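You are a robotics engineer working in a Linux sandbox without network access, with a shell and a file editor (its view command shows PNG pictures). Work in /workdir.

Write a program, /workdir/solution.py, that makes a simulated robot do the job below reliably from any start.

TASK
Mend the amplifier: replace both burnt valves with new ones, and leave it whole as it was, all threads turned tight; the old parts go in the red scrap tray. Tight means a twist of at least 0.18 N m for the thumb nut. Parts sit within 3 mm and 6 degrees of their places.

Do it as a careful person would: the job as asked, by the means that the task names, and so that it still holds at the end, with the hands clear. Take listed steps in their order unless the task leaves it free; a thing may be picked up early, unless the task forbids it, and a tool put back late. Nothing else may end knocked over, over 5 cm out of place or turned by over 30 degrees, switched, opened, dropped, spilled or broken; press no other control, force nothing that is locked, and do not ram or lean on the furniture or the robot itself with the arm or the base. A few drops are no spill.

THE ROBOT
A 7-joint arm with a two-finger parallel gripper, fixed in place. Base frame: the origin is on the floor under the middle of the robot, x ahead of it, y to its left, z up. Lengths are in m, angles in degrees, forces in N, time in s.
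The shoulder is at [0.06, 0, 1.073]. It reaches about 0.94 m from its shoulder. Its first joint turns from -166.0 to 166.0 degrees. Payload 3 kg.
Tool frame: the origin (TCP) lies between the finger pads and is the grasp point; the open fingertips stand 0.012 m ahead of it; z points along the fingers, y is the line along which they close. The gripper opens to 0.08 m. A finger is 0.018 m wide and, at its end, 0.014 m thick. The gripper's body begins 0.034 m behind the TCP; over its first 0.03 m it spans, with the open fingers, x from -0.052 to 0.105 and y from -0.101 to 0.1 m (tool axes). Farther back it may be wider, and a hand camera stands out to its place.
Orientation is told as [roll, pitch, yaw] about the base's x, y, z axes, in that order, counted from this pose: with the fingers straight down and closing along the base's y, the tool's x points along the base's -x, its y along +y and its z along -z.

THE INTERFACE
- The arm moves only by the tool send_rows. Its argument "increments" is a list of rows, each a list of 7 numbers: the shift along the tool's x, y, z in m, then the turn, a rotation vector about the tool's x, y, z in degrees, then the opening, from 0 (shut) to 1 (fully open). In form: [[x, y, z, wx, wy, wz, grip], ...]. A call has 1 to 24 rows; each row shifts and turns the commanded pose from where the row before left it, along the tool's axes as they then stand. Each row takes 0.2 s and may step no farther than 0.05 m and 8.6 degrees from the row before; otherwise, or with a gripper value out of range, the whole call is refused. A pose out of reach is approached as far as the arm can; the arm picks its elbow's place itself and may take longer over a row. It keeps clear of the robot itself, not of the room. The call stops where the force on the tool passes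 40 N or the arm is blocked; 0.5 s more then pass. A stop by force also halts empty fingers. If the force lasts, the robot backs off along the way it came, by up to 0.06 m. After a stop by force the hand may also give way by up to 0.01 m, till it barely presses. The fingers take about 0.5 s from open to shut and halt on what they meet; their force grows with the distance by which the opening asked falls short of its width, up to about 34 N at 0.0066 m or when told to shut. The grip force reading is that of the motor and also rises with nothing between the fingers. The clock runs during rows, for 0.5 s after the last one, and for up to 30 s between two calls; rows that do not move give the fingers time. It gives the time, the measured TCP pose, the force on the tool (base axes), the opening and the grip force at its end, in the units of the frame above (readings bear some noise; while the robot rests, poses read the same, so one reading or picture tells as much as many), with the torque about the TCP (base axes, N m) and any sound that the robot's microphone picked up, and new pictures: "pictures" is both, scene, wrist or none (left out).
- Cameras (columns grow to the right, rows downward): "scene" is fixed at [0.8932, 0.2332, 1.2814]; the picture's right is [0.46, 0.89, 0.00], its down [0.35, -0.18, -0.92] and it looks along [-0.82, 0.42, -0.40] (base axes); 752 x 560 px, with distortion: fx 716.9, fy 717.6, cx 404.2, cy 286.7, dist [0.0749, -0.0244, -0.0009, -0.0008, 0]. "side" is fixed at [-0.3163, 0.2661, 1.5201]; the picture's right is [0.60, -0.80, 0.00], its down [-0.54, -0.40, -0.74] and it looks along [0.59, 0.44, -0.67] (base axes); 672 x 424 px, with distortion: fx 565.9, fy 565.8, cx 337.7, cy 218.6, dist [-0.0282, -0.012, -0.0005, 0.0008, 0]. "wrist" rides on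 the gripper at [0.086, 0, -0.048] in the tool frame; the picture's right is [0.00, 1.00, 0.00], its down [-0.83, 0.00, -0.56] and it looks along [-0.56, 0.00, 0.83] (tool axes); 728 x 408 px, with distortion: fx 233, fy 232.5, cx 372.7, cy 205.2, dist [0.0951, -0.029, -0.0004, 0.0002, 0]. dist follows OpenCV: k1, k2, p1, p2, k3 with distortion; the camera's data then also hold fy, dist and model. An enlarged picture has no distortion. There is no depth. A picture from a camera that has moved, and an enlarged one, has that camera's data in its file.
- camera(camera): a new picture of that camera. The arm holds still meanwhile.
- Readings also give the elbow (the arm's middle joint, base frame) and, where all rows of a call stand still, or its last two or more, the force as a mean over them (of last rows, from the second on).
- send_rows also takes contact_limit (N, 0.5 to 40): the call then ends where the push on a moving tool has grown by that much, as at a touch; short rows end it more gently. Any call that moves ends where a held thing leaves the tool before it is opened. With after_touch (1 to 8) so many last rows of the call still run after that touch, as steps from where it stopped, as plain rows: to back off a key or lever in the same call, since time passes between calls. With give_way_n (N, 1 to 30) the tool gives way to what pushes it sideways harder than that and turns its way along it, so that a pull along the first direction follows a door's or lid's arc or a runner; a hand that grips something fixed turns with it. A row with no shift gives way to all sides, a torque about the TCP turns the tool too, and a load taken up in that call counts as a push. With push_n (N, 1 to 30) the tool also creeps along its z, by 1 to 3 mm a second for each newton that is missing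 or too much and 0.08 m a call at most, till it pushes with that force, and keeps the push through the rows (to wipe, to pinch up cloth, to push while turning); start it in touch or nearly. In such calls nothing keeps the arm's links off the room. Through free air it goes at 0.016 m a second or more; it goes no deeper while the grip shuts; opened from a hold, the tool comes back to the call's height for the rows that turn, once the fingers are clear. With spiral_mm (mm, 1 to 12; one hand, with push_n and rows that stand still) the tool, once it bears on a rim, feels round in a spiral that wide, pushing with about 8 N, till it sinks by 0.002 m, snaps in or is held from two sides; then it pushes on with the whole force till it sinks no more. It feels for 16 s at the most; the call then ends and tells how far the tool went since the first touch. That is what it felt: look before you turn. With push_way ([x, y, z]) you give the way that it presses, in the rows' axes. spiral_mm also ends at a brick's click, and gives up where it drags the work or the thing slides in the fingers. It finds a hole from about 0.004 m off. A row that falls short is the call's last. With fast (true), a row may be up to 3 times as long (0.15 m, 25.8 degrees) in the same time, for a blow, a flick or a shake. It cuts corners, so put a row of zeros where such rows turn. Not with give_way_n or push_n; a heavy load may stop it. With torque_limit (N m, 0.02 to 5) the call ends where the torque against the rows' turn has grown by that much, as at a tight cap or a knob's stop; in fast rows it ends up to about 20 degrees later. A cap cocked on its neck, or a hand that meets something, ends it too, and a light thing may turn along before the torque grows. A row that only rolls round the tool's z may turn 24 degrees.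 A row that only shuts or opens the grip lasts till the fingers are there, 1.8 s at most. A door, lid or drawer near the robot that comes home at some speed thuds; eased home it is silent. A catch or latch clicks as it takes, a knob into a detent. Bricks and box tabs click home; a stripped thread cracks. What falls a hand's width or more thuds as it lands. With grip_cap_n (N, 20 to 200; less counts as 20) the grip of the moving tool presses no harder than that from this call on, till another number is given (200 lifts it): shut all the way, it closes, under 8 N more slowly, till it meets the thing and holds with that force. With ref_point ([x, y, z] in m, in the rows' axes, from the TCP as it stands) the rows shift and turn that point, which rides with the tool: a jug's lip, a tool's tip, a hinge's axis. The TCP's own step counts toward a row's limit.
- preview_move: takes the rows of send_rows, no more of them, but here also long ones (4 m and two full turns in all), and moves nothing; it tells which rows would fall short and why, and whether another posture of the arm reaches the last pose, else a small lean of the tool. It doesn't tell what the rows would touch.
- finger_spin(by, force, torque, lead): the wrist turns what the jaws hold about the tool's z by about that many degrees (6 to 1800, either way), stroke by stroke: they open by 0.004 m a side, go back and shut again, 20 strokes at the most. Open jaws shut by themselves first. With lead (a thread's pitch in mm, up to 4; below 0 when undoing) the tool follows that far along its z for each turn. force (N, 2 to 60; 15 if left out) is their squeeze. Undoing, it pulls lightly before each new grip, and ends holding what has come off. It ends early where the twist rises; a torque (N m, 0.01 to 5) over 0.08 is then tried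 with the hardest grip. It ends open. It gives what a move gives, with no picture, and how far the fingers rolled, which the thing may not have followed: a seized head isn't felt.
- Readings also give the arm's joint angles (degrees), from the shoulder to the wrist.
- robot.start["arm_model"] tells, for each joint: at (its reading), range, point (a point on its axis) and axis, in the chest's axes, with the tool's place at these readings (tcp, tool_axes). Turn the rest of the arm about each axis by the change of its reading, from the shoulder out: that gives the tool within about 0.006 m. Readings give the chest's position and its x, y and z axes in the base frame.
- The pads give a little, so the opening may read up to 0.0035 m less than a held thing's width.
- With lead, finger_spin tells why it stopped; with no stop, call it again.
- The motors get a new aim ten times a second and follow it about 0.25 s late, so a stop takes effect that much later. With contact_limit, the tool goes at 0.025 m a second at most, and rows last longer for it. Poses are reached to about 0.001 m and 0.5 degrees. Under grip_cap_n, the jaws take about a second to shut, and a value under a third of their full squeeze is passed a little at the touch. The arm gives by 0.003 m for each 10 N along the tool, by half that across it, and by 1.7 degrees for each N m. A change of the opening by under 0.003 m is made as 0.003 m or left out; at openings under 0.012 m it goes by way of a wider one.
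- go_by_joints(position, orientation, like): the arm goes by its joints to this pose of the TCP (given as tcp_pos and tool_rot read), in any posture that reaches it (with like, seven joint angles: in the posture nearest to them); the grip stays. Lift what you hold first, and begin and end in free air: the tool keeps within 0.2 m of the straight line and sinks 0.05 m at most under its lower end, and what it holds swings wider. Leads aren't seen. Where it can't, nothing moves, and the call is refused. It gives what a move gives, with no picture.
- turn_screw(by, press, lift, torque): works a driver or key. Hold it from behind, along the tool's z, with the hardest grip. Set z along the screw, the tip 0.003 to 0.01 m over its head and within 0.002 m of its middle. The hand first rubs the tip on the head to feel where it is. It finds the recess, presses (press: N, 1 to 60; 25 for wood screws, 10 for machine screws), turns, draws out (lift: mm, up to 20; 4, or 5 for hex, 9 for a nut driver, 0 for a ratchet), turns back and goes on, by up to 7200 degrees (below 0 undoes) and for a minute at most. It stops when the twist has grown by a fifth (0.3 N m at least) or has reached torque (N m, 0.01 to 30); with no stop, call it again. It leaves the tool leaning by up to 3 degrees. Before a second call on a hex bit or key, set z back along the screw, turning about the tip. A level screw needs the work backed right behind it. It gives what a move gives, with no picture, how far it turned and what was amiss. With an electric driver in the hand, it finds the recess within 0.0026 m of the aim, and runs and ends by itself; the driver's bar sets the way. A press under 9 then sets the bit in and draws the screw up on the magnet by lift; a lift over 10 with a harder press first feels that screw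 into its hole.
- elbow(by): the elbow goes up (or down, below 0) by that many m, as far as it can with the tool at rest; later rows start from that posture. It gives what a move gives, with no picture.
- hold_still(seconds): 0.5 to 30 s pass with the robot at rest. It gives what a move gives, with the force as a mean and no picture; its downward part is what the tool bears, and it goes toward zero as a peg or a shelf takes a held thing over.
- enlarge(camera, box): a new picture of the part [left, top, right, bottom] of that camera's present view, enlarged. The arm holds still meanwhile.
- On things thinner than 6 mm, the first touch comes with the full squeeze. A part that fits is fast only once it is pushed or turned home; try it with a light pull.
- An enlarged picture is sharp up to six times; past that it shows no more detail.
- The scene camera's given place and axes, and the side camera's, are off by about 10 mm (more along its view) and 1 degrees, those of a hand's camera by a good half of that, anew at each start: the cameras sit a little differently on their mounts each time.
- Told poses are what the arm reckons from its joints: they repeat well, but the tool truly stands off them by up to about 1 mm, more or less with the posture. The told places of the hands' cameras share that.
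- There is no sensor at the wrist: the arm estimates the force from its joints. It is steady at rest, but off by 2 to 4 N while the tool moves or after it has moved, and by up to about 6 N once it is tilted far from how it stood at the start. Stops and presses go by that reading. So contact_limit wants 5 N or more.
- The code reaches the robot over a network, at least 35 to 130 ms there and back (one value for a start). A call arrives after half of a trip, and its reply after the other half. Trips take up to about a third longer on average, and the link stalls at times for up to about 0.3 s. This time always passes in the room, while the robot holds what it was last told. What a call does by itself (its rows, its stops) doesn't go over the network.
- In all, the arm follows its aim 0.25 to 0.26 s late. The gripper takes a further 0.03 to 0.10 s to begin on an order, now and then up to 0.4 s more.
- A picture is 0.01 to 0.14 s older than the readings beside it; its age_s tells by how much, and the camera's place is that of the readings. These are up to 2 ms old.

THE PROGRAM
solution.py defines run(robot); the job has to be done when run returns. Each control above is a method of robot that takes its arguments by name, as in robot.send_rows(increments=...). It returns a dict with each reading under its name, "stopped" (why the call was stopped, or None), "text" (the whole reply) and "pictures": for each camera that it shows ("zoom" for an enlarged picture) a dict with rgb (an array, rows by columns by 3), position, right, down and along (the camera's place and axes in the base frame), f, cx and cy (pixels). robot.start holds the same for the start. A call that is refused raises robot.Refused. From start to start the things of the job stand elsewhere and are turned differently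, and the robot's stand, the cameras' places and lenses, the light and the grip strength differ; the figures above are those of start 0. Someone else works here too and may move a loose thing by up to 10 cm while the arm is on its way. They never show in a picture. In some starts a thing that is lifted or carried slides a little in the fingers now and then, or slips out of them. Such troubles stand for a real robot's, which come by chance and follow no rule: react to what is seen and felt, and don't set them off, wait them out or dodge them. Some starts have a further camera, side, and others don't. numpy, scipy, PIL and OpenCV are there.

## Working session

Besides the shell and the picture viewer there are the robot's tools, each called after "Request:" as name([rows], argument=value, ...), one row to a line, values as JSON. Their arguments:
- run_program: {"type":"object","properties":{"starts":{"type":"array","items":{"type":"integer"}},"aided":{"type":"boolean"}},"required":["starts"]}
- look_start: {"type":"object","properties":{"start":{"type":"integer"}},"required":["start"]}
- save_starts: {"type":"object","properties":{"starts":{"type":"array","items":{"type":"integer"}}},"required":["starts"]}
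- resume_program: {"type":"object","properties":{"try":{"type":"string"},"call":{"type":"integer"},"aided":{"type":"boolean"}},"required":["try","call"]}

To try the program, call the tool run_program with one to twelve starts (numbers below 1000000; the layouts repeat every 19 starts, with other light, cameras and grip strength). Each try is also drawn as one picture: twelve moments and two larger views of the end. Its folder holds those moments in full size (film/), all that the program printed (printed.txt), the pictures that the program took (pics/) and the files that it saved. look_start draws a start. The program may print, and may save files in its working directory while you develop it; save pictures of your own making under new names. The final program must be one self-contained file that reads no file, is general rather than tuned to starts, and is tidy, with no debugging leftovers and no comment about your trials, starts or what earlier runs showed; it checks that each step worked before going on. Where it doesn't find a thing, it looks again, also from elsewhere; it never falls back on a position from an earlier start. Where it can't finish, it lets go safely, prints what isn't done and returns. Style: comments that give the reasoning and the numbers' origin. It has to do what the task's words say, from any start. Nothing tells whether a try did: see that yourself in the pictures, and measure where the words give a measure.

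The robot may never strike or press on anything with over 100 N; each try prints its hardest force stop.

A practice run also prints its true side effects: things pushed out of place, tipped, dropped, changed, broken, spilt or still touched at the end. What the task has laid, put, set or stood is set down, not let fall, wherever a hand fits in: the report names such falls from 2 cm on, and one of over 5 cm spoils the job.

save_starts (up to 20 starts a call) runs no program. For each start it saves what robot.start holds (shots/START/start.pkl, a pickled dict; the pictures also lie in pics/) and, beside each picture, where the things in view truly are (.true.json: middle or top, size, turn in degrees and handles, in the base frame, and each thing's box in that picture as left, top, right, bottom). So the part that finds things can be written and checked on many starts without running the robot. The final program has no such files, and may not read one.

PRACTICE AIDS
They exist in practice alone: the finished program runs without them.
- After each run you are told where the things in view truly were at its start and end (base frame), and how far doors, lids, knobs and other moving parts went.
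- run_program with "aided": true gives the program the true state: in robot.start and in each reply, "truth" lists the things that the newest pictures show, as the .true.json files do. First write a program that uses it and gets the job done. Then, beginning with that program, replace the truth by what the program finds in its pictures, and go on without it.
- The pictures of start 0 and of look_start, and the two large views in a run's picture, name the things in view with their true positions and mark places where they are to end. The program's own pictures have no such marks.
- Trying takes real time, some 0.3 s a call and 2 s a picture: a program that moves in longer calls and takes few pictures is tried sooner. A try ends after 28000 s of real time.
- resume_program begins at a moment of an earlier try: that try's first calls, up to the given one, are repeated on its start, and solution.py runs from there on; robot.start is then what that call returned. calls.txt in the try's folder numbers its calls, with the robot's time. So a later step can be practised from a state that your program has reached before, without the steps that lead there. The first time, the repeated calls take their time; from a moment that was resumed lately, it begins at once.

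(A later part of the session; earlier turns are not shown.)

View /workdir/runs/038_start300/film.png

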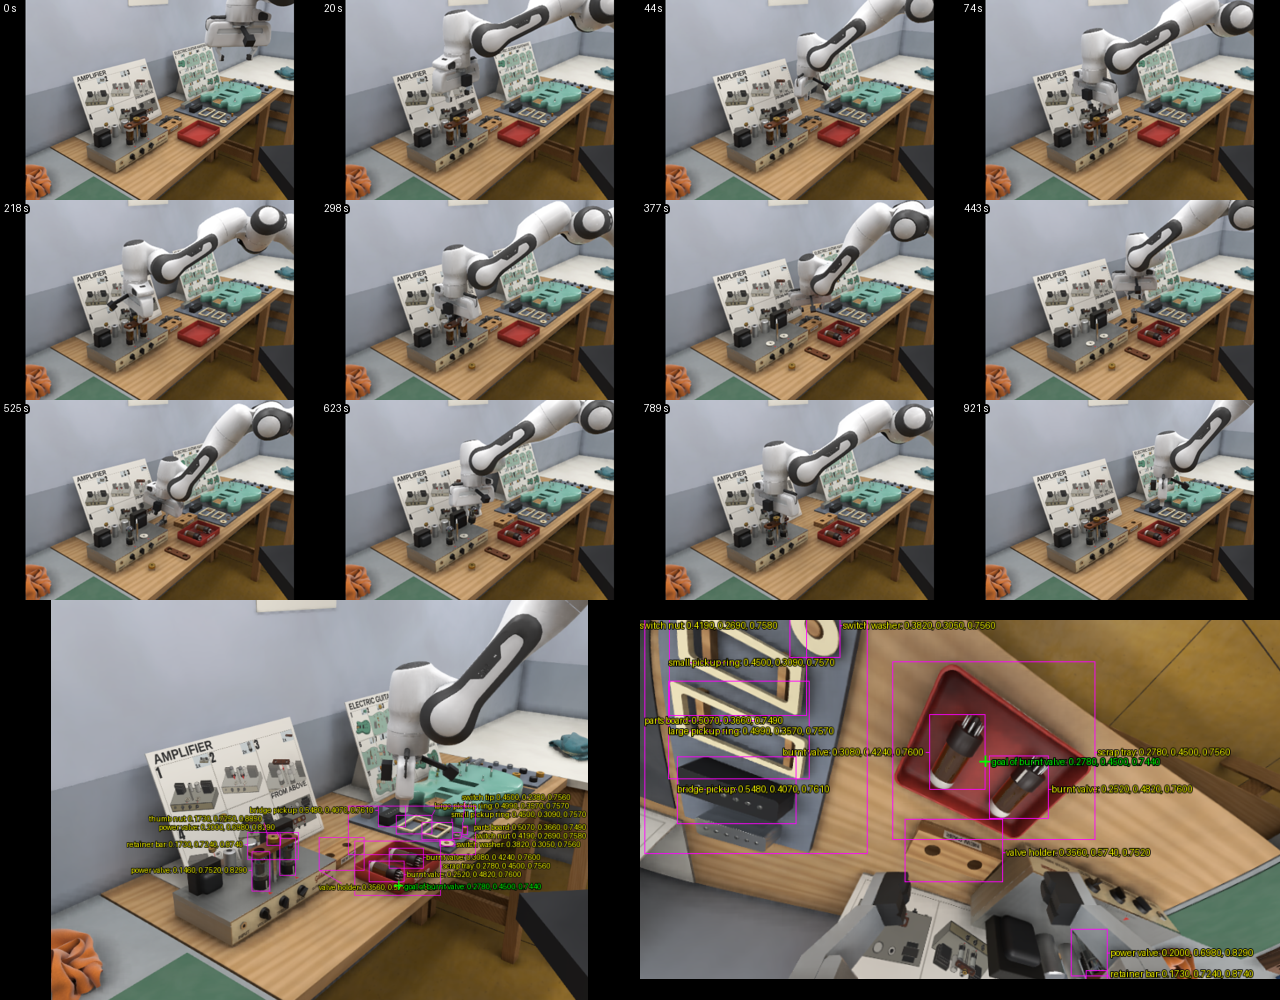

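Request:
run_program(starts=[302,303,304,305,306,307,308,309,310,311])

```text
start 302: the program ran to its end; ended at 926 s after 308 calls; force stops 0; side effects: none; picture: runs/039_start302/film.png
truly, at the start (base frame, m): retainer bar middle [0.244, 0.513, 0.874], turned -45.0 degrees; power valve middle [0.547, 0.352, 0.756], turned -159.0 degrees; power valve middle [0.533, 0.286, 0.756], turned 107.0 degrees; thumb nut middle [0.244, 0.513, 0.885], turned -45.0 degrees; burnt valve middle [0.217, 0.54, 0.829], turned -45.0 degrees; burnt valve middle [0.271, 0.486, 0.829], turned -45.0 degrees; red scrap tray top [0.362, 0.249, 0.744], turned 148.0 degrees; valve holder middle [0.47, 0.347, 0.752], turned -46.0 degrees; scrap tray middle [0.362, 0.249, 0.756], turned -32.0 degrees; leaflet middle [0.498, 0.582, 0.882], turned -45.0 degrees; amplifier chassis middle [0.269, 0.537, 0.815], turned -45.0 degrees; switch washer middle [0.453, 0.093, 0.756], turned -45.0 degrees; large pickup ring middle [0.569, 0.145, 0.757], turned 45.0 degrees; bridge pickup middle [0.619, 0.194, 0.761], turned 45.0 degrees; small pickup ring middle [0.521, 0.097, 0.757], turned 45.0 degrees; parts board middle [0.578, 0.153, 0.749], turned -45.0 degrees
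truly, at the end (base frame, m): retainer bar middle [0.244, 0.512, 0.874], turned -45.0 degrees; power valve middle [0.217, 0.539, 0.829], turned -45.0 degrees; power valve middle [0.271, 0.486, 0.829], turned -44.0 degrees; thumb nut middle [0.244, 0.512, 0.885], turned 44.0 degrees; burnt valve middle [0.336, 0.243, 0.76], turned -123.0 degrees; burnt valve middle [0.403, 0.23, 0.76], turned 3.0 degrees; red scrap tray top [0.362, 0.249, 0.744], turned 148.0 degrees; scrap tray middle [0.362, 0.249, 0.756], turned -32.0 degrees; valve holder middle [0.47, 0.346, 0.752], turned -46.0 degrees; switch washer middle [0.453, 0.093, 0.756], turned -45.0 degrees; small pickup ring middle [0.521, 0.097, 0.757], turned 45.0 degrees; large pickup ring middle [0.569, 0.145, 0.757], turned 45.0 degrees; switch nut middle [0.489, 0.057, 0.758], turned -45.0 degrees; parts board middle [0.578, 0.153, 0.749], turned -45.0 degrees; bridge pickup middle [0.619, 0.194, 0.761], turned 45.0 degrees; switch tip middle [0.52, 0.025, 0.756], turned -45.0 degrees
amp: the bar does not go down onto its post
The amplifier is mended.

start 303: the program ran to its end; ended at 901 s after 323 calls; force stops 0; side effects: none; picture: runs/039_start303/film.png
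truly, at the start (base frame, m): retainer bar middle [0.562, 0.548, 0.874], turned -45.0 degrees; power valve middle [0.819, 0.386, 0.756], turned -159.0 degrees; power valve middle [0.546, 0.44, 0.755], turned -64.0 degrees; thumb nut middle [0.562, 0.548, 0.885], turned -45.0 degrees; burnt valve middle [0.535, 0.575, 0.829], turned -45.0 degrees; burnt valve middle [0.589, 0.521, 0.829], turned -45.0 degrees; red scrap tray top [0.704, 0.261, 0.744], turned 138.0 degrees
truly, at the end (base frame, m): retainer bar middle [0.562, 0.548, 0.874], turned -45.0 degrees; power valve middle [0.535, 0.575, 0.829], turned -44.0 degrees; power valve middle [0.588, 0.521, 0.829], turned -44.0 degrees; thumb nut middle [0.562, 0.548, 0.885], turned -78.0 degrees; burnt valve middle [0.729, 0.265, 0.76], turned 47.0 degrees; burnt valve middle [0.669, 0.265, 0.76], turned 50.0 degrees; red scrap tray top [0.704, 0.261, 0.744], turned 138.0 degrees; scrap tray middle [0.704, 0.261, 0.756], turned -42.0 degrees; valve holder middle [0.817, 0.328, 0.752], turned -40.0 degrees; switch washer middle [0.771, 0.129, 0.756], turned -45.0 degrees; small pickup ring middle [0.839, 0.132, 0.757], turned 45.0 degrees; large pickup ring middle [0.887, 0.18, 0.757], turned 45.0 degrees; parts board middle [0.896, 0.189, 0.749], turned -45.0 degrees; switch nut middle [0.808, 0.092, 0.758], turned -45.0 degrees; bridge pickup middle [0.937, 0.23, 0.761], turned 45.0 degrees; switch tip middle [0.839, 0.061, 0.756], turned -45.0 degrees
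The amplifier is mended.

start 304: the program ran to its end; ended at 706 s after 290 calls; force stops 0; side effects: amp valve1 broken; amp holder was pushed out of place; picture: runs/039_start304/film.png
truly, at the start (base frame, m): retainer bar middle [0.06, 0.685, 0.874], turned 0.0 degrees; power valve middle [0.316, 0.687, 0.755], turned 76.0 degrees; power valve middle [0.37, 0.802, 0.755], turned 82.0 degrees; thumb nut middle [0.06, 0.685, 0.885], turned 0.0 degrees; burnt valve middle [0.022, 0.685, 0.829], turned 0.0 degrees; burnt valve middle [0.098, 0.685, 0.829], turned 0.0 degrees; red scrap tray top [0.327, 0.574, 0.744], turned 173.0 degrees; scrap tray middle [0.327, 0.574, 0.756], turned -7.0 degrees; switch washer middle [0.504, 0.536, 0.756], turned 0.0 degrees
truly, at the end (base frame, m): retainer bar middle [0.106, 0.542, 0.744], turned -120.0 degrees; power valve middle [0.098, 0.685, 0.829], turned 0.0 degrees; power valve middle [-1.197, -8.329, -60.004], turned -171.0 degrees; thumb nut middle [0.015, 0.571, 0.747], turned -91.0 degrees; burnt valve middle [0.367, 0.568, 0.76], turned -9.0 degrees; burnt valve middle [0.282, 0.585, 0.76], turned 40.0 degrees; red scrap tray top [0.327, 0.574, 0.744], turned 173.0 degrees; leaflet middle [0.169, 0.917, 0.882], turned 1.0 degrees; amplifier chassis middle [0.06, 0.72, 0.815], turned 0.0 degrees; scrap tray middle [0.327, 0.574, 0.756], turned -7.0 degrees; valve holder middle [-0.045, 0.526, 0.752], turned -15.0 degrees; neck pickup middle [0.55, 0.789, 0.761], turned 90.0 degrees; bridge pickup middle [0.55, 0.725, 0.761], turned 90.0 degrees
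new 1: it slipped out of the fingers
Giving up: new 1 was not found.
Not done: new 1 is not plugged in; the bar is not on; the nut is not back on tight; the holder is not back in its place

start 305: the program ran to its end; ended at 871 s after 287 calls; force stops 0; side effects: none; picture: runs/039_start305/film.png
truly, at the start (base frame, m): retainer bar middle [0.562, 0.477, 0.874], turned -45.0 degrees; power valve middle [0.88, 0.284, 0.755], turned 129.0 degrees; power valve middle [0.796, 0.255, 0.755], turned 36.0 degrees; thumb nut middle [0.562, 0.477, 0.885], turned -45.0 degrees; burnt valve middle [0.535, 0.504, 0.829], turned -45.0 degrees; burnt valve middle [0.589, 0.45, 0.829], turned -45.0 degrees; red scrap tray top [0.693, 0.179, 0.744], turned 140.0 degrees; amplifier chassis middle [0.587, 0.502, 0.815], turned -45.0 degrees
truly, at the end (base frame, m): retainer bar middle [0.563, 0.477, 0.874], turned -45.0 degrees; power valve middle [0.535, 0.504, 0.829], turned -44.0 degrees; power valve middle [0.589, 0.45, 0.829], turned -45.0 degrees; thumb nut middle [0.562, 0.477, 0.885], turned -79.0 degrees; burnt valve middle [0.722, 0.15, 0.76], turned -42.0 degrees; burnt valve middle [0.663, 0.205, 0.76], turned -39.0 degrees; red scrap tray top [0.693, 0.179, 0.744], turned 140.0 degrees; scrap tray middle [0.693, 0.179, 0.756], turned -40.0 degrees; switch washer middle [0.771, 0.058, 0.756], turned -45.0 degrees; small pickup ring middle [0.839, 0.062, 0.757], turned 45.0 degrees; large pickup ring middle [0.887, 0.11, 0.757], turned 45.0 degrees; switch nut middle [0.808, 0.021, 0.758], turned -45.0 degrees; valve holder middle [0.79, 0.346, 0.752], turned -59.0 degrees; parts board middle [0.896, 0.118, 0.749], turned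 -45.0 degrees; bridge pickup middle [0.937, 0.159, 0.761], turned 45.0 degrees; switch tip middle [0.839, -0.01, 0.756], turned -45.0 degrees
The amplifier is mended.

start 306: the program ran to its end; ended at 999 s after 332 calls; force stops 0; side effects: none; picture: runs/039_start306/film.png
truly, at the start (base frame, m): retainer bar middle [0.785, 0.09, 0.874], turned -90.0 degrees; power valve middle [0.881, -0.281, 0.755], turned 75.0 degrees; power valve middle [0.786, -0.24, 0.755], turned -9.0 degrees; thumb nut middle [0.785, 0.09, 0.885], turned -90.0 degrees; burnt valve middle [0.785, 0.128, 0.829], turned -90.0 degrees; burnt valve middle [0.785, 0.052, 0.829], turned -90.0 degrees; red scrap tray top [0.683, -0.224, 0.744], turned 94.0 degrees
truly, at the end (base frame, m): retainer bar middle [0.785, 0.091, 0.874], turned -90.0 degrees; power valve middle [0.785, 0.128, 0.829], turned -90.0 degrees; power valve middle [0.785, 0.052, 0.829], turned -89.0 degrees; thumb nut middle [0.785, 0.09, 0.885], turned -129.0 degrees; burnt valve middle [0.678, -0.183, 0.76], turned -88.0 degrees; burnt valve middle [0.68, -0.263, 0.76], turned -84.0 degrees; red scrap tray top [0.683, -0.224, 0.744], turned 94.0 degrees; scrap tray middle [0.683, -0.224, 0.756], turned -86.0 degrees; switch washer middle [0.636, -0.354, 0.756], turned -90.0 degrees; valve holder middle [0.83, -0.198, 0.752], turned -89.0 degrees; small pickup ring middle [0.687, -0.4, 0.757], turned 0.0 degrees; switch nut middle [0.636, -0.406, 0.758], turned -90.0 degrees; large pickup ring middle [0.755, -0.4, 0.757], turned 0.0 degrees; parts board middle [0.767, -0.4, 0.749], turned -90.0 degrees; bridge pickup middle [0.825, -0.4, 0.761], turned 0.0 degrees; switch tip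 middle [0.636, -0.45, 0.756], turned -90.0 degrees
bar: it slipped out of the fingers
The amplifier is mended.

start 307: the program ran to its end; ended at 898 s after 298 calls; force stops 0; side effects: none; picture: runs/039_start307/film.png
truly, at the start (base frame, m): retainer bar middle [0.456, 0.442, 0.874], turned -45.0 degrees; power valve middle [0.66, 0.26, 0.756], turned 34.0 degrees; power valve middle [0.758, 0.252, 0.755], turned 114.0 degrees; thumb nut middle [0.456, 0.442, 0.885], turned -45.0 degrees; burnt valve middle [0.429, 0.469, 0.829], turned -45.0 degrees; burnt valve middle [0.483, 0.415, 0.829], turned -45.0 degrees; red scrap tray top [0.571, 0.171, 0.744], turned 119.0 degrees; scrap tray middle [0.571, 0.171, 0.756], turned -61.0 degrees
truly, at the end (base frame, m): retainer bar middle [0.456, 0.441, 0.874], turned -45.0 degrees; power valve middle [0.483, 0.415, 0.829], turned -46.0 degrees; power valve middle [0.429, 0.469, 0.829], turned -45.0 degrees; thumb nut middle [0.456, 0.442, 0.885], turned -79.0 degrees; burnt valve middle [0.588, 0.134, 0.76], turned 123.0 degrees; burnt valve middle [0.546, 0.188, 0.759], turned 40.0 degrees; red scrap tray top [0.571, 0.171, 0.744], turned 119.0 degrees; scrap tray middle [0.571, 0.171, 0.756], turned -61.0 degrees; valve holder middle [0.67, 0.289, 0.752], turned -41.0 degrees; switch washer middle [0.665, 0.023, 0.756], turned -45.0 degrees; small pickup ring middle [0.733, 0.026, 0.757], turned 45.0 degrees; switch nut middle [0.701, -0.014, 0.758], turned -45.0 degrees; large pickup ring middle [0.781, 0.074, 0.757], turned 45.0 degrees; parts board middle [0.79, 0.083, 0.749], turned -45.0 degrees; bridge pickup middle [0.831, 0.124, 0.761], turned 45.0 degrees;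 switch tip middle [0.733, -0.045, 0.756], turned -45.0 degrees
The amplifier is mended.

start 308: the program ran to its end; ended at 117 s after 77 calls; force stops 0; side effects: none; picture: runs/039_start308/film.png
truly, at the start (base frame, m): retainer bar middle [0.527, 0.513, 0.874], turned -45.0 degrees; power valve middle [0.433, 0.475, 0.755], turned 170.0 degrees; power valve middle [0.83, 0.349, 0.755], turned -147.0 degrees; thumb nut middle [0.527, 0.513, 0.885], turned -45.0 degrees; burnt valve middle [0.5, 0.54, 0.829], turned -45.0 degrees; burnt valve middle [0.554, 0.486, 0.829], turned -45.0 degrees; red scrap tray top [0.628, 0.25, 0.744], turned 141.0 degrees
truly, at the end (base frame, m): retainer bar middle [0.527, 0.513, 0.874], turned -45.0 degrees; power valve middle [0.433, 0.475, 0.755], turned 170.0 degrees; power valve middle [0.83, 0.349, 0.755], turned -147.0 degrees; thumb nut middle [0.527, 0.513, 0.885], turned -45.0 degrees; burnt valve middle [0.5, 0.54, 0.829], turned -45.0 degrees; burnt valve middle [0.554, 0.486, 0.829], turned -45.0 degrees; red scrap tray top [0.628, 0.25, 0.744], turned 141.0 degrees; leaflet middle [0.731, 0.624, 0.882], turned -45.0 degrees; amplifier chassis middle [0.551, 0.537, 0.815], turned -45.0 degrees; valve holder middle [0.758, 0.355, 0.752], turned -45.0 degrees; scrap tray middle [0.628, 0.25, 0.756], turned -39.0 degrees; duster middle [0.364, 0.854, 0.757], its own corners [[0.276, 0.849, 0.741], [0.309, 0.788, 0.75], [0.458, 0.921, 0.741], [0.343, 0.937, 0.742]], 26% lying open
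Giving up: new 1 was not found.
Not done: old 0 is not in the tray; old 1 is not in the tray; new 0 is not plugged in; new 1 is not plugged in; the nut is not back on tight

start 309: the program ran to its end; ended at 807 s after 267 calls; force stops 0; side effects: none; picture: runs/039_start309/film.png
truly, at the start (base frame, m): retainer bar middle [0.103, 0.654, 0.874], turned -45.0 degrees; power valve middle [0.431, 0.473, 0.755], turned -153.0 degrees; power valve middle [0.38, 0.536, 0.755], turned -4.0 degrees; thumb nut middle [0.103, 0.654, 0.885], turned -45.0 degrees; burnt valve middle [0.076, 0.681, 0.829], turned -45.0 degrees; burnt valve middle [0.129, 0.627, 0.829], turned -45.0 degrees; red scrap tray top [0.217, 0.366, 0.744], turned 140.0 degrees; amplifier chassis middle [0.127, 0.679, 0.815], turned -45.0 degrees; scrap tray middle [0.217, 0.366, 0.756], turned -40.0 degrees; leaflet middle [0.351, 0.725, 0.882], turned -45.0 degrees; valve holder middle [0.327, 0.498, 0.752], turned -45.0 degrees
truly, at the end (base frame, m): retainer bar middle [0.103, 0.654, 0.874], turned -45.0 degrees; power valve middle [0.076, 0.681, 0.829], turned -45.0 degrees; power valve middle [0.129, 0.627, 0.829], turned -44.0 degrees; thumb nut middle [0.103, 0.654, 0.885], turned -18.0 degrees; burnt valve middle [0.183, 0.388, 0.76], turned 149.0 degrees; burnt valve middle [0.252, 0.343, 0.76], turned 127.0 degrees; red scrap tray top [0.217, 0.366, 0.744], turned 140.0 degrees; scrap tray middle [0.217, 0.366, 0.756], turned -40.0 degrees; switch washer middle [0.311, 0.235, 0.756], turned -45.0 degrees; valve holder middle [0.326, 0.498, 0.752], turned -45.0 degrees; small pickup ring middle [0.38, 0.238, 0.757], turned 45.0 degrees; switch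 nut middle [0.348, 0.198, 0.758], turned -45.0 degrees; large pickup ring middle [0.428, 0.286, 0.757], turned 45.0 degrees; parts board middle [0.436, 0.295, 0.749], turned -45.0 degrees; switch tip middle [0.379, 0.167, 0.756], turned -45.0 degrees; bridge pickup middle [0.477, 0.336, 0.761], turned 45.0 degrees
nut: it slipped out of the fingers
The amplifier is mended.

start 310: the program ran to its end; ended at 43 s after 22 calls; force stops 0; side effects: none; picture: runs/039_start310/film.png
truly, at the start (base frame, m): retainer bar middle [0.244, 0.583, 0.874], turned -45.0 degrees; power valve middle [0.444, 0.376, 0.755], turned -141.0 degrees; power valve middle [0.6, 0.408, 0.755], turned 115.0 degrees; thumb nut middle [0.244, 0.583, 0.885], turned -45.0 degrees; burnt valve middle [0.217, 0.61, 0.829], turned -45.0 degrees; burnt valve middle [0.271, 0.556, 0.829], turned -45.0 degrees; red scrap tray top [0.372, 0.292, 0.744], turned 137.0 degrees; switch nut middle [0.489, 0.127, 0.758], turned -45.0 degrees; switch washer middle [0.453, 0.164, 0.756], turned -45.0 degrees; switch tip middle [0.52, 0.096, 0.756], turned -45.0 degrees; small pickup ring middle [0.521, 0.168, 0.757], turned 45.0 degrees; large pickup ring middle [0.569, 0.216, 0.757], turned 45.0 degrees; parts board middle [0.578, 0.224, 0.749], turned -45.0 degrees; scrap tray middle [0.372, 0.292, 0.756], turned -43.0 degrees; bridge pickup middle [0.619, 0.265, 0.761], turned 45.0 degrees
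truly, at the end (base frame, m): retainer bar middle [0.244, 0.583, 0.874], turned -45.0 degrees; power valve middle [0.444, 0.376, 0.755], turned -141.0 degrees; power valve middle [0.6, 0.408, 0.755], turned 115.0 degrees; thumb nut middle [0.244, 0.583, 0.885], turned -45.0 degrees; burnt valve middle [0.217, 0.61, 0.829], turned -45.0 degrees; burnt valve middle [0.271, 0.556, 0.829], turned -45.0 degrees; red scrap tray top [0.372, 0.292, 0.744], turned 137.0 degrees
Giving up: the arm finds no way there.
Not done: the whole job

start 311: the program ran to its end; ended at 791 s after 245 calls; force stops 0; side effects: none; picture: runs/039_start311/film.png
truly, at the start (base frame, m): retainer bar middle [0.315, 0.513, 0.874], turned -45.0 degrees; power valve middle [0.588, 0.299, 0.755], turned -63.0 degrees; power valve middle [0.555, 0.354, 0.793], turned -71.0 degrees; thumb nut middle [0.315, 0.513, 0.885], turned -45.0 degrees; burnt valve middle [0.288, 0.54, 0.829], turned -45.0 degrees; burnt valve middle [0.342, 0.486, 0.829], turned -45.0 degrees; red scrap tray top [0.44, 0.238, 0.744], turned 141.0 degrees; scrap tray middle [0.44, 0.238, 0.756], turned -39.0 degrees; switch washer middle [0.523, 0.093, 0.756], turned -45.0 degrees; switch nut middle [0.56, 0.057, 0.758], turned -45.0 degrees; small pickup ring middle [0.592, 0.097, 0.757], turned 45.0 degrees; switch tip middle [0.591, 0.025, 0.756], turned -45.0 degrees; large pickup ring middle [0.64, 0.145, 0.757], turned 45.0 degrees; valve holder middle [0.544, 0.386, 0.752], turned -71.0 degrees; parts board middle [0.648, 0.153, 0.749], turned -45.0 degrees
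truly, at the end (base frame, m): retainer bar middle [0.315, 0.513, 0.874], turned -45.0 degrees; power valve middle [0.341, 0.486, 0.829], turned -45.0 degrees; power valve middle [0.288, 0.539, 0.829], turned -44.0 degrees; thumb nut middle [0.315, 0.513, 0.885], turned 105.0 degrees; burnt valve middle [0.407, 0.24, 0.76], turned -131.0 degrees; burnt valve middle [0.477, 0.218, 0.76], turned 125.0 degrees; red scrap tray top [0.44, 0.238, 0.744], turned 141.0 degrees; scrap tray middle [0.44, 0.238, 0.756], turned -39.0 degrees; switch washer middle [0.523, 0.093, 0.756], turned -45.0 degrees; valve holder middle [0.544, 0.386, 0.752], turned -71.0 degrees; small pickup ring middle [0.592, 0.097, 0.757], turned 45.0 degrees; switch nut middle [0.56, 0.057, 0.758], turned -45.0 degrees; large pickup ring middle [0.64, 0.145, 0.757], turned 45.0 degrees; parts board middle [0.648, 0.153, 0.749], turned -45.0 degrees; bridge pickup middle [0.689, 0.194, 0.761], turned 45.0 degrees; switch tip middle [0.591, 0.025, 0.756], turned -45.0 degrees
bar: it slipped out of the fingers
The amplifier is mended.
```

```bash
cd /workdir/dev; ALL=1 W=230 ./lg 039_start310; echo; W=200 ./lg 039_start308
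```

```text
#1 send_r 8r t2 [0.3261,0.3628,1.15] [0,0,54] F [1,-1,-2] Tz 0.04 o 0.08 0 q [41,-20,11,128,4,72,-4] 
#2 camera wrist
#3 send_r 1r t4 [0.309,0.374,1.1497] [0,0,56] F [0,-2,0] Tz 0.08 o 0.08 0 q [42,-20,12,128,4,72,-4] 
#4 camera wrist
#5 send_r 8r t8 [0.484,0.1546,1.1499] [0,0,20] F [1,-1,-1] Tz 0.07 o 0.08 0 q [24,-19,-3,127,-1,72,1] 
#6 camera wrist
#7 send_r 8r t12 [0.4822,-0.1538,1.1491] [0,0,-20] F [-2,1,0] Tz -0.05 o 0.08 0 q [5,-22,-22,128,-8,72,7] 
#8 camera wrist
#9 send_r 15r t16 [0.2874,0.3905,1.1483] [0,0,60] F [0,0,0] Tz -0.05 o 0.08 0 q [44,-20,14,128,5,72,-4] 
#10 camera wrist
#11 send_r 20r t22 [0.2846,-0.3903,1.1517] [0,0,-60] F [0,-2,-1] Tz 0.01 o 0.08 0 q [-4,-31,-47,127,-22,76,19] 
#12 elbow by=0.025 t24 [0.2848,-0.3904,1.1514] [0,0,-60] F [0,1,0] Tz 0.02 o 0.08 0 q [-31,-22,-25,127,-9,73,8] 
#13 camera wrist
#14 send_r 24r t31 [-0.0088,0.4265,1.1508] [0,0,94] F [0,0,0] Tz -0.06 o 0.08 0 q [57,-29,36,130,17,75,-9] 
#15 send_r 3r t32 [-0.0183,0.4431,1.1496] [0,0,100] F [-1,0,1] Tz -0.1 o 0.08 0 q [57,-25,37,127,16,74,-13] 
#16 camera wrist
#17 go_by_ positio=[-0.022,-0.463,1.15] orienta=[0.0,0.0,-100.0] like=[-100.004,-16.105,0.0,124.44,0.006,71.661,0.01] t39 [-0.0218,-0.4634,1.1503] [0,0,-100] F [-2,0,0] Tz -0.04 o 0.08 0 q [-96,-16,-4,124,-1,72,1] 
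#18 send_r 1r t41 [-0.0186,-0.4428,1.1494] [0,0,-100] F [0,-1,1] Tz 0.05 o 0.08 0 q [-96,-20,-4,128,-2,72,1] 
#19 camera wrist
@19 20 go_by_joints REFUSED it found no way there; nothing moved
#20 send_r 1r t42 [-0.0218,-0.463,1.1493] [0,0,-100] F [-1,2,0] Tz 0.04 o 0.08 0 q [-96,-16,-4,125,-1,72,1] 
@20 GIVEUP the arm finds no way there Traceback (most recent call last):
@20   File "solution.py",line 2565,in run
@20     job.mend()
@20     ~~~~~~~~^^
@20   File "solution.py",line 2529,in mend
@20     self.survey()
@20     ~~~~~~~~~~~^^
@20   File "solution.py",line 1834,in survey
@20     overview,tray = self.find_amp()
@20                      ~~~~~~~~~~~~~^^
@20   File "solution.py",line 1584,in find_amp
@20     self.travel(np.append(out[:2],BENCH_GUESS + 0.41),down(azimuth))
@20     ~~~~~~~~~~~^^^^^^^^^^^^^^^^^^^^^^^^^^^^^^^^^^^^^^^^^^^^^^^^^^^^^^^
@20   File "solution.py",line 1163,in travel
@20     raise NoRoom("the arm finds no way there")
@20 <run_path>.NoRoom: the arm finds no way there
@20 
#21 send_r 1r t43 [-0.0217,-0.4627,1.1492] [0,0,-100] F [-1,2,0] Tz 0.05 o 0.08 0 q [-96,-16,-4,125,-1,71,1] 

@15 calibrate [0.5264,0.5125,0.7395] -44.9362 0.9306 [0.0032,-0.0011,-0.0132,-0.0695,-0.2002,-0.0281]
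#17 send_r 20r contact=6.0 t32 [0.5268,0.5116,0.905] [0,0,48] F [0,0,2] Tz -0.16 o 0.0 30 q [54,36,-7,92,5,53,-3] stopped in row 13: TOUCH
@17 lower [0.3506,-0.9352,23.5053]
#19 send_r 13r contact=6.0 t35 [0.5262,0.513,0.9052] [0,0,48] F [0,0,2] Tz 0.08 o 0.0 30 q [54,36,-7,93,5,52,-3] stopped in row 6: TOUCH
@19 lower [-0.2494,0.4648,23.7053]
@20 calibrate [0.5265,0.5125,0.7402] -44.9448 0.9402 [0.0032,-0.0008,-0.0138,-0.0795,-0.1992,-0.0255]
@22 spot card 1.0 [275.0,145.0,8.0]
@22 examine card 0.8966 [277.3224,147.9653,8.0001] 0.3565
@24 spot tray 0.921 [256.0044,-112.8715,8.0]
@24 examine tray 1.0 [257.3641,-115.036,7.6067] 6.4333
@24 spot holder 1.3655 [276.0,52.0,8.0]
@28 examine holder 0.9623 [275.2413,51.9094,8.0721] 0.0458
@32 examine new 0 0.2111 [235.8822,52.6671,53.0603] 0.0458
@32 examine new 0 0.1808 [304.2398,54.0163,53.0675] 0.0458
@34 spot new 0 0.4855 [334.7489,97.9186,16.0]
@40 examine new 0 0.744 [330.3909,98.115,15.6768] 177.9274
@40 spot new 1 0.1594 [338.4928,84.2046,16.0]
@40 spot new 1 0.1525 [330.7489,85.9186,16.0]
@40 spot new 1 0.1389 [310.3945,91.6147,16.0]
@40 spot new 1 0.3487 [-39.8542,-97.1477,16.0]
@40 spot new 1 0.2872 [-32.8609,-110.1451,16.0]
@40 spot new 1 0.2648 [-21.4066,-104.6323,16.0]
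@42 spot new 1 0.2138 [329.0706,83.9771,16.0]
@42 spot new 1 0.1911 [342.5934,82.6323,16.0]
@42 spot new 1 0.1762 [341.8766,85.9935,16.0]
@46 examine new 1 0.1801 [235.6504,51.7233,53.0668] 0.0458
@50 examine new 1 0.1629 [309.0877,56.7096,53.0771] 0.0458
@52 spot new 1 0.1798 [331.0706,85.9771,16.0]
@52 spot new 1 0.1498 [348.5934,82.6323,16.0]
@52 spot new 1 0.1333 [314.3945,91.6147,16.0]
@54 spot new 1 0.3784 [-38.8609,-97.8549,16.0]
@54 spot new 1 0.2761 [-38.9294,-100.0229,16.0]
@54 spot new 1 0.2686 [-21.7847,-103.3592,16.0]
@56 spot new 1 0.2408 [-58.8609,-86.1451,16.0]
@56 spot new 1 0.2268 [46.5385,68.9542,70.0]
@56 spot new 1 0.1894 [-45.2872,-90.065,16.0]
@58 spot new 1 0.1131 [326.7489,85.9186,16.0]
@58 spot new 1 0.0945 [293.1391,94.1451,16.0]
@58 spot new 1 0.091 [293.0706,91.9771,16.0]
@60 spot new 1 0.1545 [331.8766,84.0065,16.0]
@60 spot new 1 0.1108 [305.0706,92.0229,16.0]
@60 spot new 1 0.1025 [343.8766,83.9935,16.0]
@62 spot new 1 0.4145 [-39.7834,-94.0421,16.0]
@68 examine new 1 0.2738 [-44.0174,-86.237,15.5718] -45.4182
@68 spot new 1 0.3997 [-37.8542,-93.1477,16.0]
@68 spot new 1 0.3913 [-60.9294,-76.0229,16.0]
@70 spot new 1 0.4456 [96.7178,142.036,16.0]
@76 examine new 1 0.3578 [81.8905,111.7464,15.6596] -17.3799
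@76 spot new 1 0.3861 [59.6337,142.0294,16.0]
@76 spot new 1 0.3162 [77.0,140.0,16.0]
@76 GIVEUP new 1 was not found Traceback (most recent call last):
@76   File "solution.py",line 2565,in run
@76     job.mend()
@76     ~~~~~~~~^^
@76   File "solution.py",line 2529,in mend
@76     self.survey()
@76     ~~~~~~~~~~~^^
@76   File "solution.py",line 1847,in survey
@76     self.find(name,self.amp(0.36,0.08))
@76     ~~~~~~~~~^^^^^^^^^^^^^^^^^^^^^^^^^^^^
@76   File "solution.py",line 1779,in find
@76     raise GiveUp(f"{name} was not found")
@76 <run_path>.GiveUp: new 1 was not found
@76 
```

View /workdir/runs/039_start310/film.png

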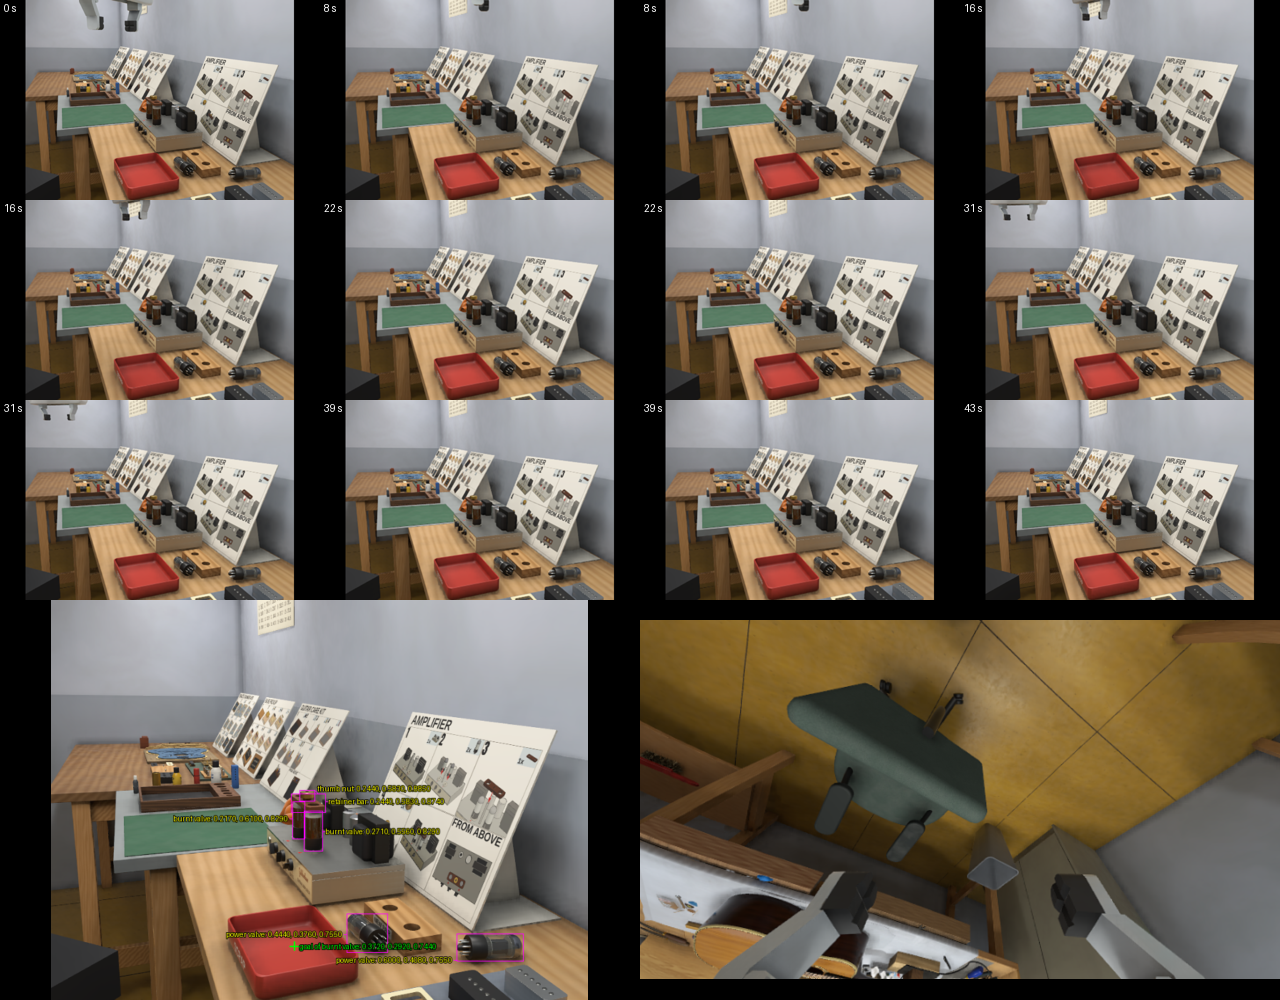

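```bash
cd /workdir/dev; cat pv; ls ../runs/039_start310/pics | head -40; ./pv 039_start310 2 4 6 10; cat offline.py | head -60
```

```text
#!/usr/bin/env python3
import sys,os; sys.path.insert(0,'/workdir/dev')
from lib import *
pics(sys.argv[1],[int(a) for a in sys.argv[2:]],int(os.environ.get('W',480)),int(os.environ.get('C',3)))
000_scene.json
000_scene.png
000_side.json
000_side.png
000_wrist.json
000_wrist.png
002_wrist.json
002_wrist.png
004_wrist.json
004_wrist.png
007_wrist.json
007_wrist.png
009_wrist.json
009_wrist.png
012_wrist.json
012_wrist.png
016_wrist.json
016_wrist.png
020_wrist.json
020_wrist.png
024_wrist.json
024_wrist.png
from lib import *
import sys
VERBOSE=True
exec(open(sys.argv[1]).read()); _pk=pickle
import os; os.chdir('/tmp')
run(replay(sys.argv[2]))
```

View /workdir/pics/a.png

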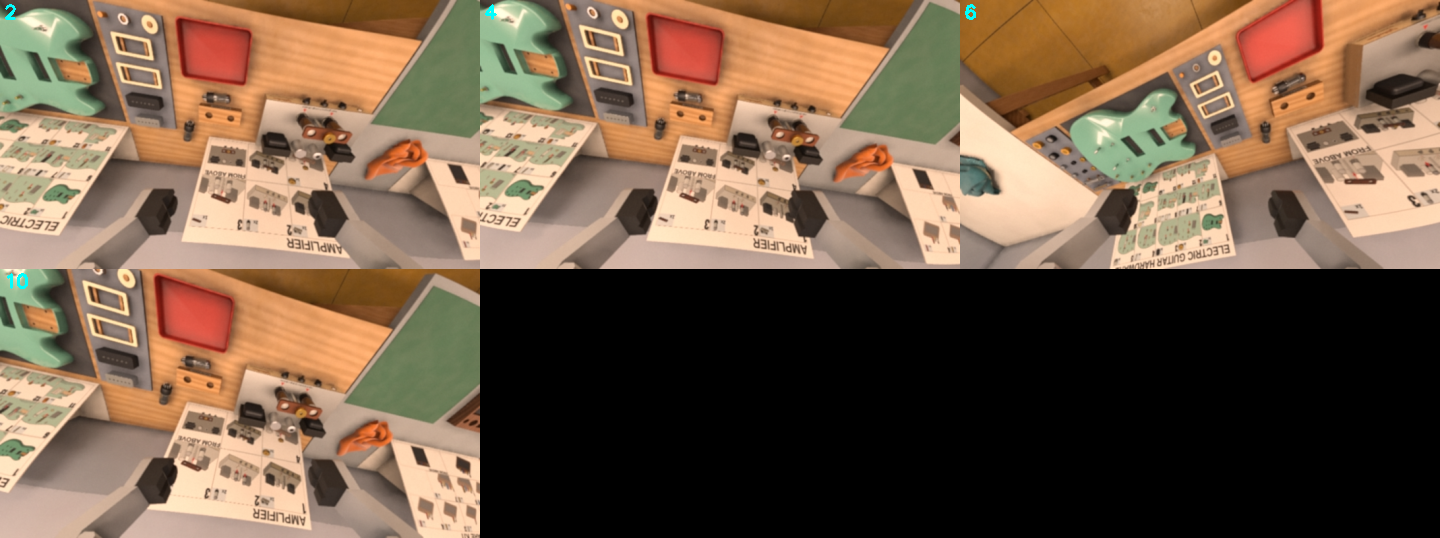

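```bash
cd /workdir/dev; ./pv 039_start308 34 54 62 64 66 68; cat lib.py; sed -n 1,75p p30_vision.py
```

```text
import glob
exec(''.join(open(f).read() for f in sorted(glob.glob('/workdir/dev/p[0-8][0-9]_*.py'))))
import util, pickle, time, sys
def read_tape(path):
    import pickle
    out=[]
    with open(glob.glob(f'/workdir/runs/{path}*/tape.pkl')[0],'rb') as f:
        while True:
            try: out.append(pickle.load(f))
            except EOFError: return out
def tool_pose(r): return np.array(r['tcp_pos']),Rotation.from_euler('xyz',r['tool_rot'],degrees=True).as_matrix()@FINGERS_DOWN
def tape_views(tape,mount):
    out={}
    for n,(name,k,r) in enumerate(tape):
        if n and 'tcp_pos' in r and name not in('camera','enlarge'): last=r
        if name in('camera','enlarge'):
            pic=list(r['pictures'].values())[0]
            out[n]=View(pic,mount).without(list(place(tool_pose(last),finger_points(last['opening']))),0.003)
    return out
def tape_truth(tape):
    out={}
    for name,k,r in tape:
        for t in r.get('truth') or []:
            out.setdefault(t['name'],[])
            if not any(u.get('centre')==t.get('centre') for u in out[t['name']]): out[t['name']].append({k:v for k,v in t.items() if k!='box'})
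    return out
def overlay(view,pose,outlines,solids=(),reach=None,scale=1,im=None):
    if im is None:
        im=view.picture['rgb'].copy(); im[view.open==0]=im[view.open==0]//2+[0,0,60]
        im=cv2.resize(im,None,fx=scale,fy=scale,interpolation=cv2.INTER_CUBIC)
    for loop,*_ in outlines(local(pose,view.pose()[0])):
        pts=place(pose,subdivide(loop,0.002)); pts=pts[view.sees(pts,solids)]
        for u,v in (view.project(pts)+0.5)*scale-0.5:
            if 0<=u<im.shape[1]-1 and 0<=v<im.shape[0]-1: im[int(round(v)),int(round(u))]=(0,255,255)
    if reach:
        p,n,e,w=find_edges(view,pose,outlines,reach,solids,0.0)
        for (u,v),ww in zip((e+0.5)*scale-0.5,w):
            if ww>0.2 and 0<=u<im.shape[1]-1 and 0<=v<im.shape[0]-1: im[int(round(v)),int(round(u))]=(0,255,0)
    return im
import os
def calibrated(run):
    tape=read_tape(run); mount=np.zeros(6); V=list(tape_views(tape,mount).values()); T=tape_truth(tape)
    b=T['retainer bar'][0]; true=(np.array(b['centre'])-0.134*UP,rot_z(b['yaw']))
    fn=f'/tmp/cal_{run}.pkl'
    if os.path.exists(fn): amp,m=pickle.load(open(fn,'rb')); mount+=m
    else:
        amp,share=fit(V[1:7],whole_amp_outlines,true,[0.02,0.02,0.02,0.03,0.03,5],[0.014,0.01,0.006,0.003,0.002,0.0015,0.001],assembled_solids(true),True)
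        pickle.dump((amp,mount),open(fn,'wb'))
    return tape,V,T,amp
RUNS=['012_start%d'%i for i in (20,21,22,23,24,26,31,33,37)]+['011_start32']
def crop_overlay(view,pose,outlines,solids=(),half=0.06,W=360,centre=None,reach=None):
    c=place(pose,[0,0,0.029]) if centre is None else centre
    s=W/2/(half*view.scale(c)); im=overlay(view,pose,outlines,solids,reach,scale=s)
    u,v=((view.project(c)+0.5)*s).astype(int); u=int(np.clip(u,0,im.shape[1]));v=int(np.clip(v,0,im.shape[0]))
    return np.pad(im,((W//2,W//2),(W//2,W//2),(0,0)))[v:v+W,u:u+W]
def layout(i,clutter=True):
    P=pickle.load(open('/workdir/dev/layouts.pkl','rb'))[i]
    class R: start=pickle.load(open(f'/workdir/shots/{i}/start.pkl','rb'))
    m=Handler(R); m.scene.poses=P; amp=P['amp']
    if clutter:
        m.scene.clutter=[box(amp,[0.425,-0.2,0],[1.0,0.14,0.04]),box(amp,[-1,-0.22,0],[-0.19,0.4,0.04])]; m.scene.edge=-0.22
    return m
def draw_scene(m,extra=(),xr=(-0.2,0.5),yr=(-0.25,0.22),cell=0.001,z=0.016,text=''):
    amp=m.scene.poses['amp']; pts=plane(amp,xr,yr,z,cell); im=np.full(pts.shape[:2]+(3,),235,np.uint8)
    for s in m.scene.clutter: im[s(pts)<0]=(170,170,200)
    col=dict(amp=(120,120,120),tray=(220,40,40),holder=(200,150,80),card=(200,200,150),new=(30,30,120),old=(100,60,0),bar=(120,60,40),nut=(220,200,0))
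    for n,p in m.scene.poses.items():
        im[nearest(SOLIDS[kind(n)](p),pts)<0]=col[kind(n)]
        if kind(n) in('new','old'): im[nearest(SOLIDS[kind(n)](p),pts+0.05*UP)<0]=(0,160,255)
    r=np.linalg.norm((pts-m.kin.shoulder)[...,:2],axis=-1); im[np.abs(r-0.80)<cell/2]=(0,180,0)
    for points,c in extra:
        for x,y,_ in local(amp,points): cv2.circle(im,(int((x-xr[0])/cell),int((y-yr[0])/cell)),1,c,-1)
    im=im[::-1].copy(); cv2.putText(im,text,(4,18),0,0.6,(0,0,0),2); return im
_H={'np':np}; exec(open('/workdir/dev/tape.py').read().split('RESUME=None')[0],_H)
def say(*a,**k):
    print(*[np.round(x,4).tolist() if isinstance(x,(np.ndarray,np.floating,float)) else x for x in a])
VERBOSE=False
_H['_LOGFILE']='/tmp/replay_log.txt'
def replay(run,upto=10**6):
    return _H['Tape'](None,read_tape(run),upto,None)
def pics(run,ns,W=520,cols=3,fn='/workdir/pics/a.png'):
    tape=read_tape(run); ims=[]
    for n in ns:
        rgb=list(tape[n][2]['pictures'].values())[0]['rgb']; im=cv2.resize(rgb,(W,int(W*rgb.shape[0]/rgb.shape[1])),interpolation=cv2.INTER_AREA)
        cv2.putText(im,str(n),(4,18),0,0.6,(0,255,255),2); ims.append(im)
    util.save(fn,util.tile(ims,cols))

# ---------------------------------------------------------------------------------------------
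# Seeing: colour classes and templates find a thing, its edges in several views then measure it.
# ---------------------------------------------------------------------------------------------

MOUNT_DOUBT = [0.006] * 3 + [0.6] * 3       # the hand camera's error by the data sheet


class View:
    """A picture. mount is the camera's error (shift and turn in its own axes), shared by reference."""

    def __init__(self, picture, mount=None):
        self.picture = picture
        self.rgb = picture["rgb"].astype(np.float32)
        axes = np.stack([picture["right"], picture["down"], picture["along"]], 1)
        self.told = np.array(picture["position"], float), Rotation.from_matrix(axes).as_matrix()
        self.mount = np.zeros(6) if mount is None else mount
        self.f = np.array([picture["f"], picture.get("fy", picture["f"])])
        self.centre = np.array([picture["cx"], picture["cy"]])
        self.dist = picture.get("dist")
        self.open = np.ones(self.rgb.shape[:2], np.uint8)

    def without(self, bodies, border):
        """The same view, blind where these convex bodies (sets of points) and a border round them are."""
        view = copy.copy(self)
        view.open = self.open.copy()
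        for body in bodies:
            hull = cv2.convexHull(self.project(body).astype(np.int32))
            cv2.fillConvexPoly(view.open, hull, 0)
            cv2.polylines(view.open, [hull], True, 0, int(1 + 2 * border * self.scale(body.mean(0))))
        return view

    def pose(self, extra=0.0):
        error = self.mount + extra
        return chain(self.told, (error[:3], from_rotvec(error[3:])))

    def project(self, points, extra=0.0):
        p = local(self.pose(extra), points)
        xy = np.clip(p[..., :2] / np.maximum(p[..., 2:], 1e-3), -4, 4)
        if self.dist is not None:
            k1, k2, p1, p2, k3 = self.dist
            x, y = xy[..., 0], xy[..., 1]
            r2 = np.minimum(x * x + y * y, 3.3)         # the lens model holds only inside the picture
            xy = xy * (1 + k1 * r2 + k2 * r2 ** 2 + k3 * r2 ** 3)[..., None] + np.stack(
                [2 * p1 * x * y + p2 * (r2 + 2 * x * x), p1 * (r2 + 2 * y * y) + 2 * p2 * x * y], -1)
        return self.centre + self.f * xy

    def scale(self, point):
        """Pixels to the metre at a point's distance."""
        return self.f[0] / max(local(self.pose(), point)[2], 0.03)

    def hit(self, pixel, z):
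        """Where a pixel's ray meets the level z."""
        xy = (np.asarray(pixel, float) - self.centre) / self.f
        if self.dist is not None:
            xy = cv2.undistortPoints(xy.reshape(1, 1, 2), np.eye(3), np.array(self.dist))[0, 0]
        eye, axes = self.pose()
        ray = axes @ [*xy, 1.0]
        return eye + ray * (z - eye[2]) / min(ray[2], -1e-3)

    def read(self, pixels, image=None):
        """Colours at a 2-d array of pixels, and whether the scene is in view there."""
        u, v = pixels.astype(np.float32).transpose(2, 0, 1)
        image = self.rgb if image is None else image
        return (cv2.remap(image, u, v, cv2.INTER_LINEAR, borderMode=cv2.BORDER_REPLICATE),
                cv2.remap(self.open, u, v, cv2.INTER_NEAREST) > 0)

    def read_plane(self, points):
        """Like read, for a grid of points; smoothed to the grid's spacing to take out the grain."""
        pixels = self.project(points)
        spacing = np.median(np.linalg.norm(np.diff(pixels, axis=1), axis=-1))
        return self.read(pixels, cv2.GaussianBlur(self.rgb, (0, 0), max(0.5, 0.4 * spacing)))

    def sees(self, points, solids, margin=-0.0005):
        """Whether the line of sight to each point misses the solids."""
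```

View /workdir/pics/a.png

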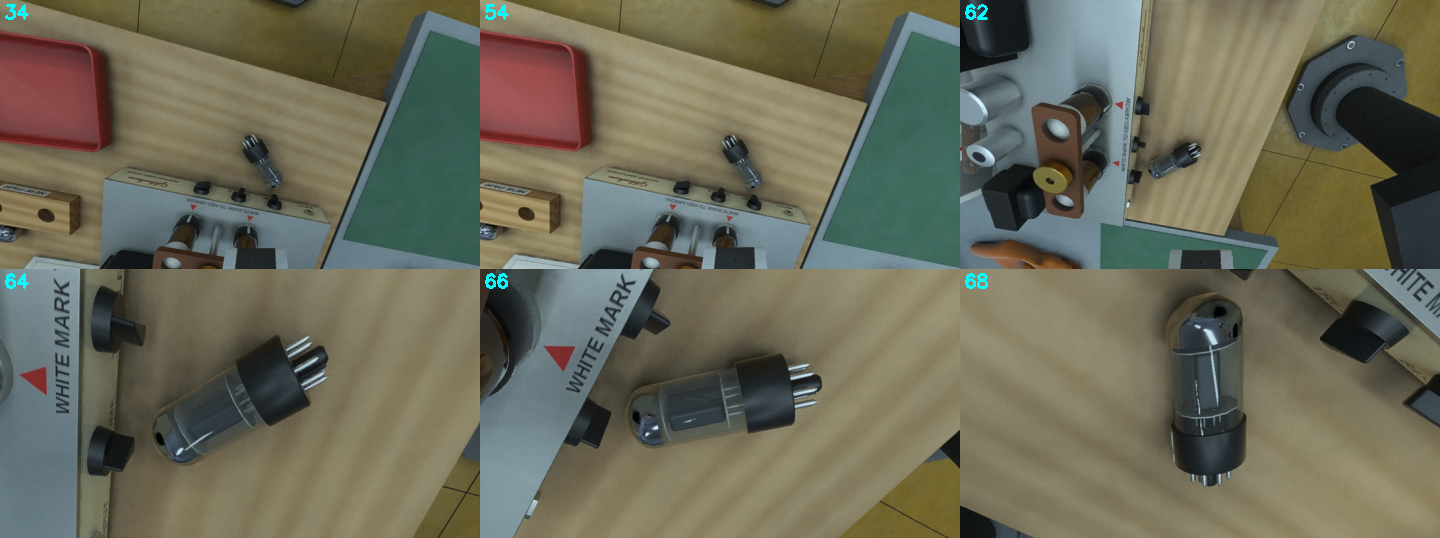

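Request:
save_starts(starts=[400,401,402,403,404,405,406,407,408,409,410,411,412,413,414,415,416,417,418,419])

```text
shots/400: start.pkl, pics/000_scene.true.json, pics/000_wrist.true.json, pics/000_side.true.json
shots/401: start.pkl, pics/000_scene.true.json, pics/000_wrist.true.json, pics/000_side.true.json
shots/402: start.pkl, pics/000_scene.true.json, pics/000_wrist.true.json, pics/000_side.true.json
shots/403: start.pkl, pics/000_scene.true.json, pics/000_wrist.true.json, pics/000_side.true.json
shots/404: start.pkl, pics/000_scene.true.json, pics/000_wrist.true.json, pics/000_side.true.json
shots/405: start.pkl, pics/000_scene.true.json, pics/000_wrist.true.json, pics/000_side.true.json
shots/406: start.pkl, pics/000_scene.true.json, pics/000_wrist.true.json, pics/000_side.true.json
shots/407: start.pkl, pics/000_scene.true.json, pics/000_wrist.true.json, pics/000_side.true.json
shots/408: start.pkl, pics/000_scene.true.json, pics/000_wrist.true.json, pics/000_side.true.json
shots/409: start.pkl, pics/000_scene.true.json, pics/000_wrist.true.json, pics/000_side.true.json
shots/410: start.pkl, pics/000_scene.true.json, pics/000_wrist.true.json, pics/000_side.true.json
shots/411: start.pkl, pics/000_scene.true.json, pics/000_wrist.true.json, pics/000_side.true.json
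shots/412: start.pkl, pics/000_scene.true.json, pics/000_wrist.true.json, pics/000_side.true.json
shots/413: start.pkl, pics/000_scene.true.json, pics/000_wrist.true.json, pics/000_side.true.json
shots/414: start.pkl, pics/000_scene.true.json, pics/000_wrist.true.json, pics/000_side.true.json
shots/415: start.pkl, pics/000_scene.true.json, pics/000_wrist.true.json, pics/000_side.true.json
shots/416: start.pkl, pics/000_scene.true.json, pics/000_wrist.true.json, pics/000_side.true.json
shots/417: start.pkl, pics/000_scene.true.json, pics/000_wrist.true.json, pics/000_side.true.json
shots/418: start.pkl, pics/000_scene.true.json, pics/000_wrist.true.json, pics/000_side.true.json
shots/419: start.pkl, pics/000_scene.true.json, pics/000_wrist.true.json, pics/000_side.true.json
```

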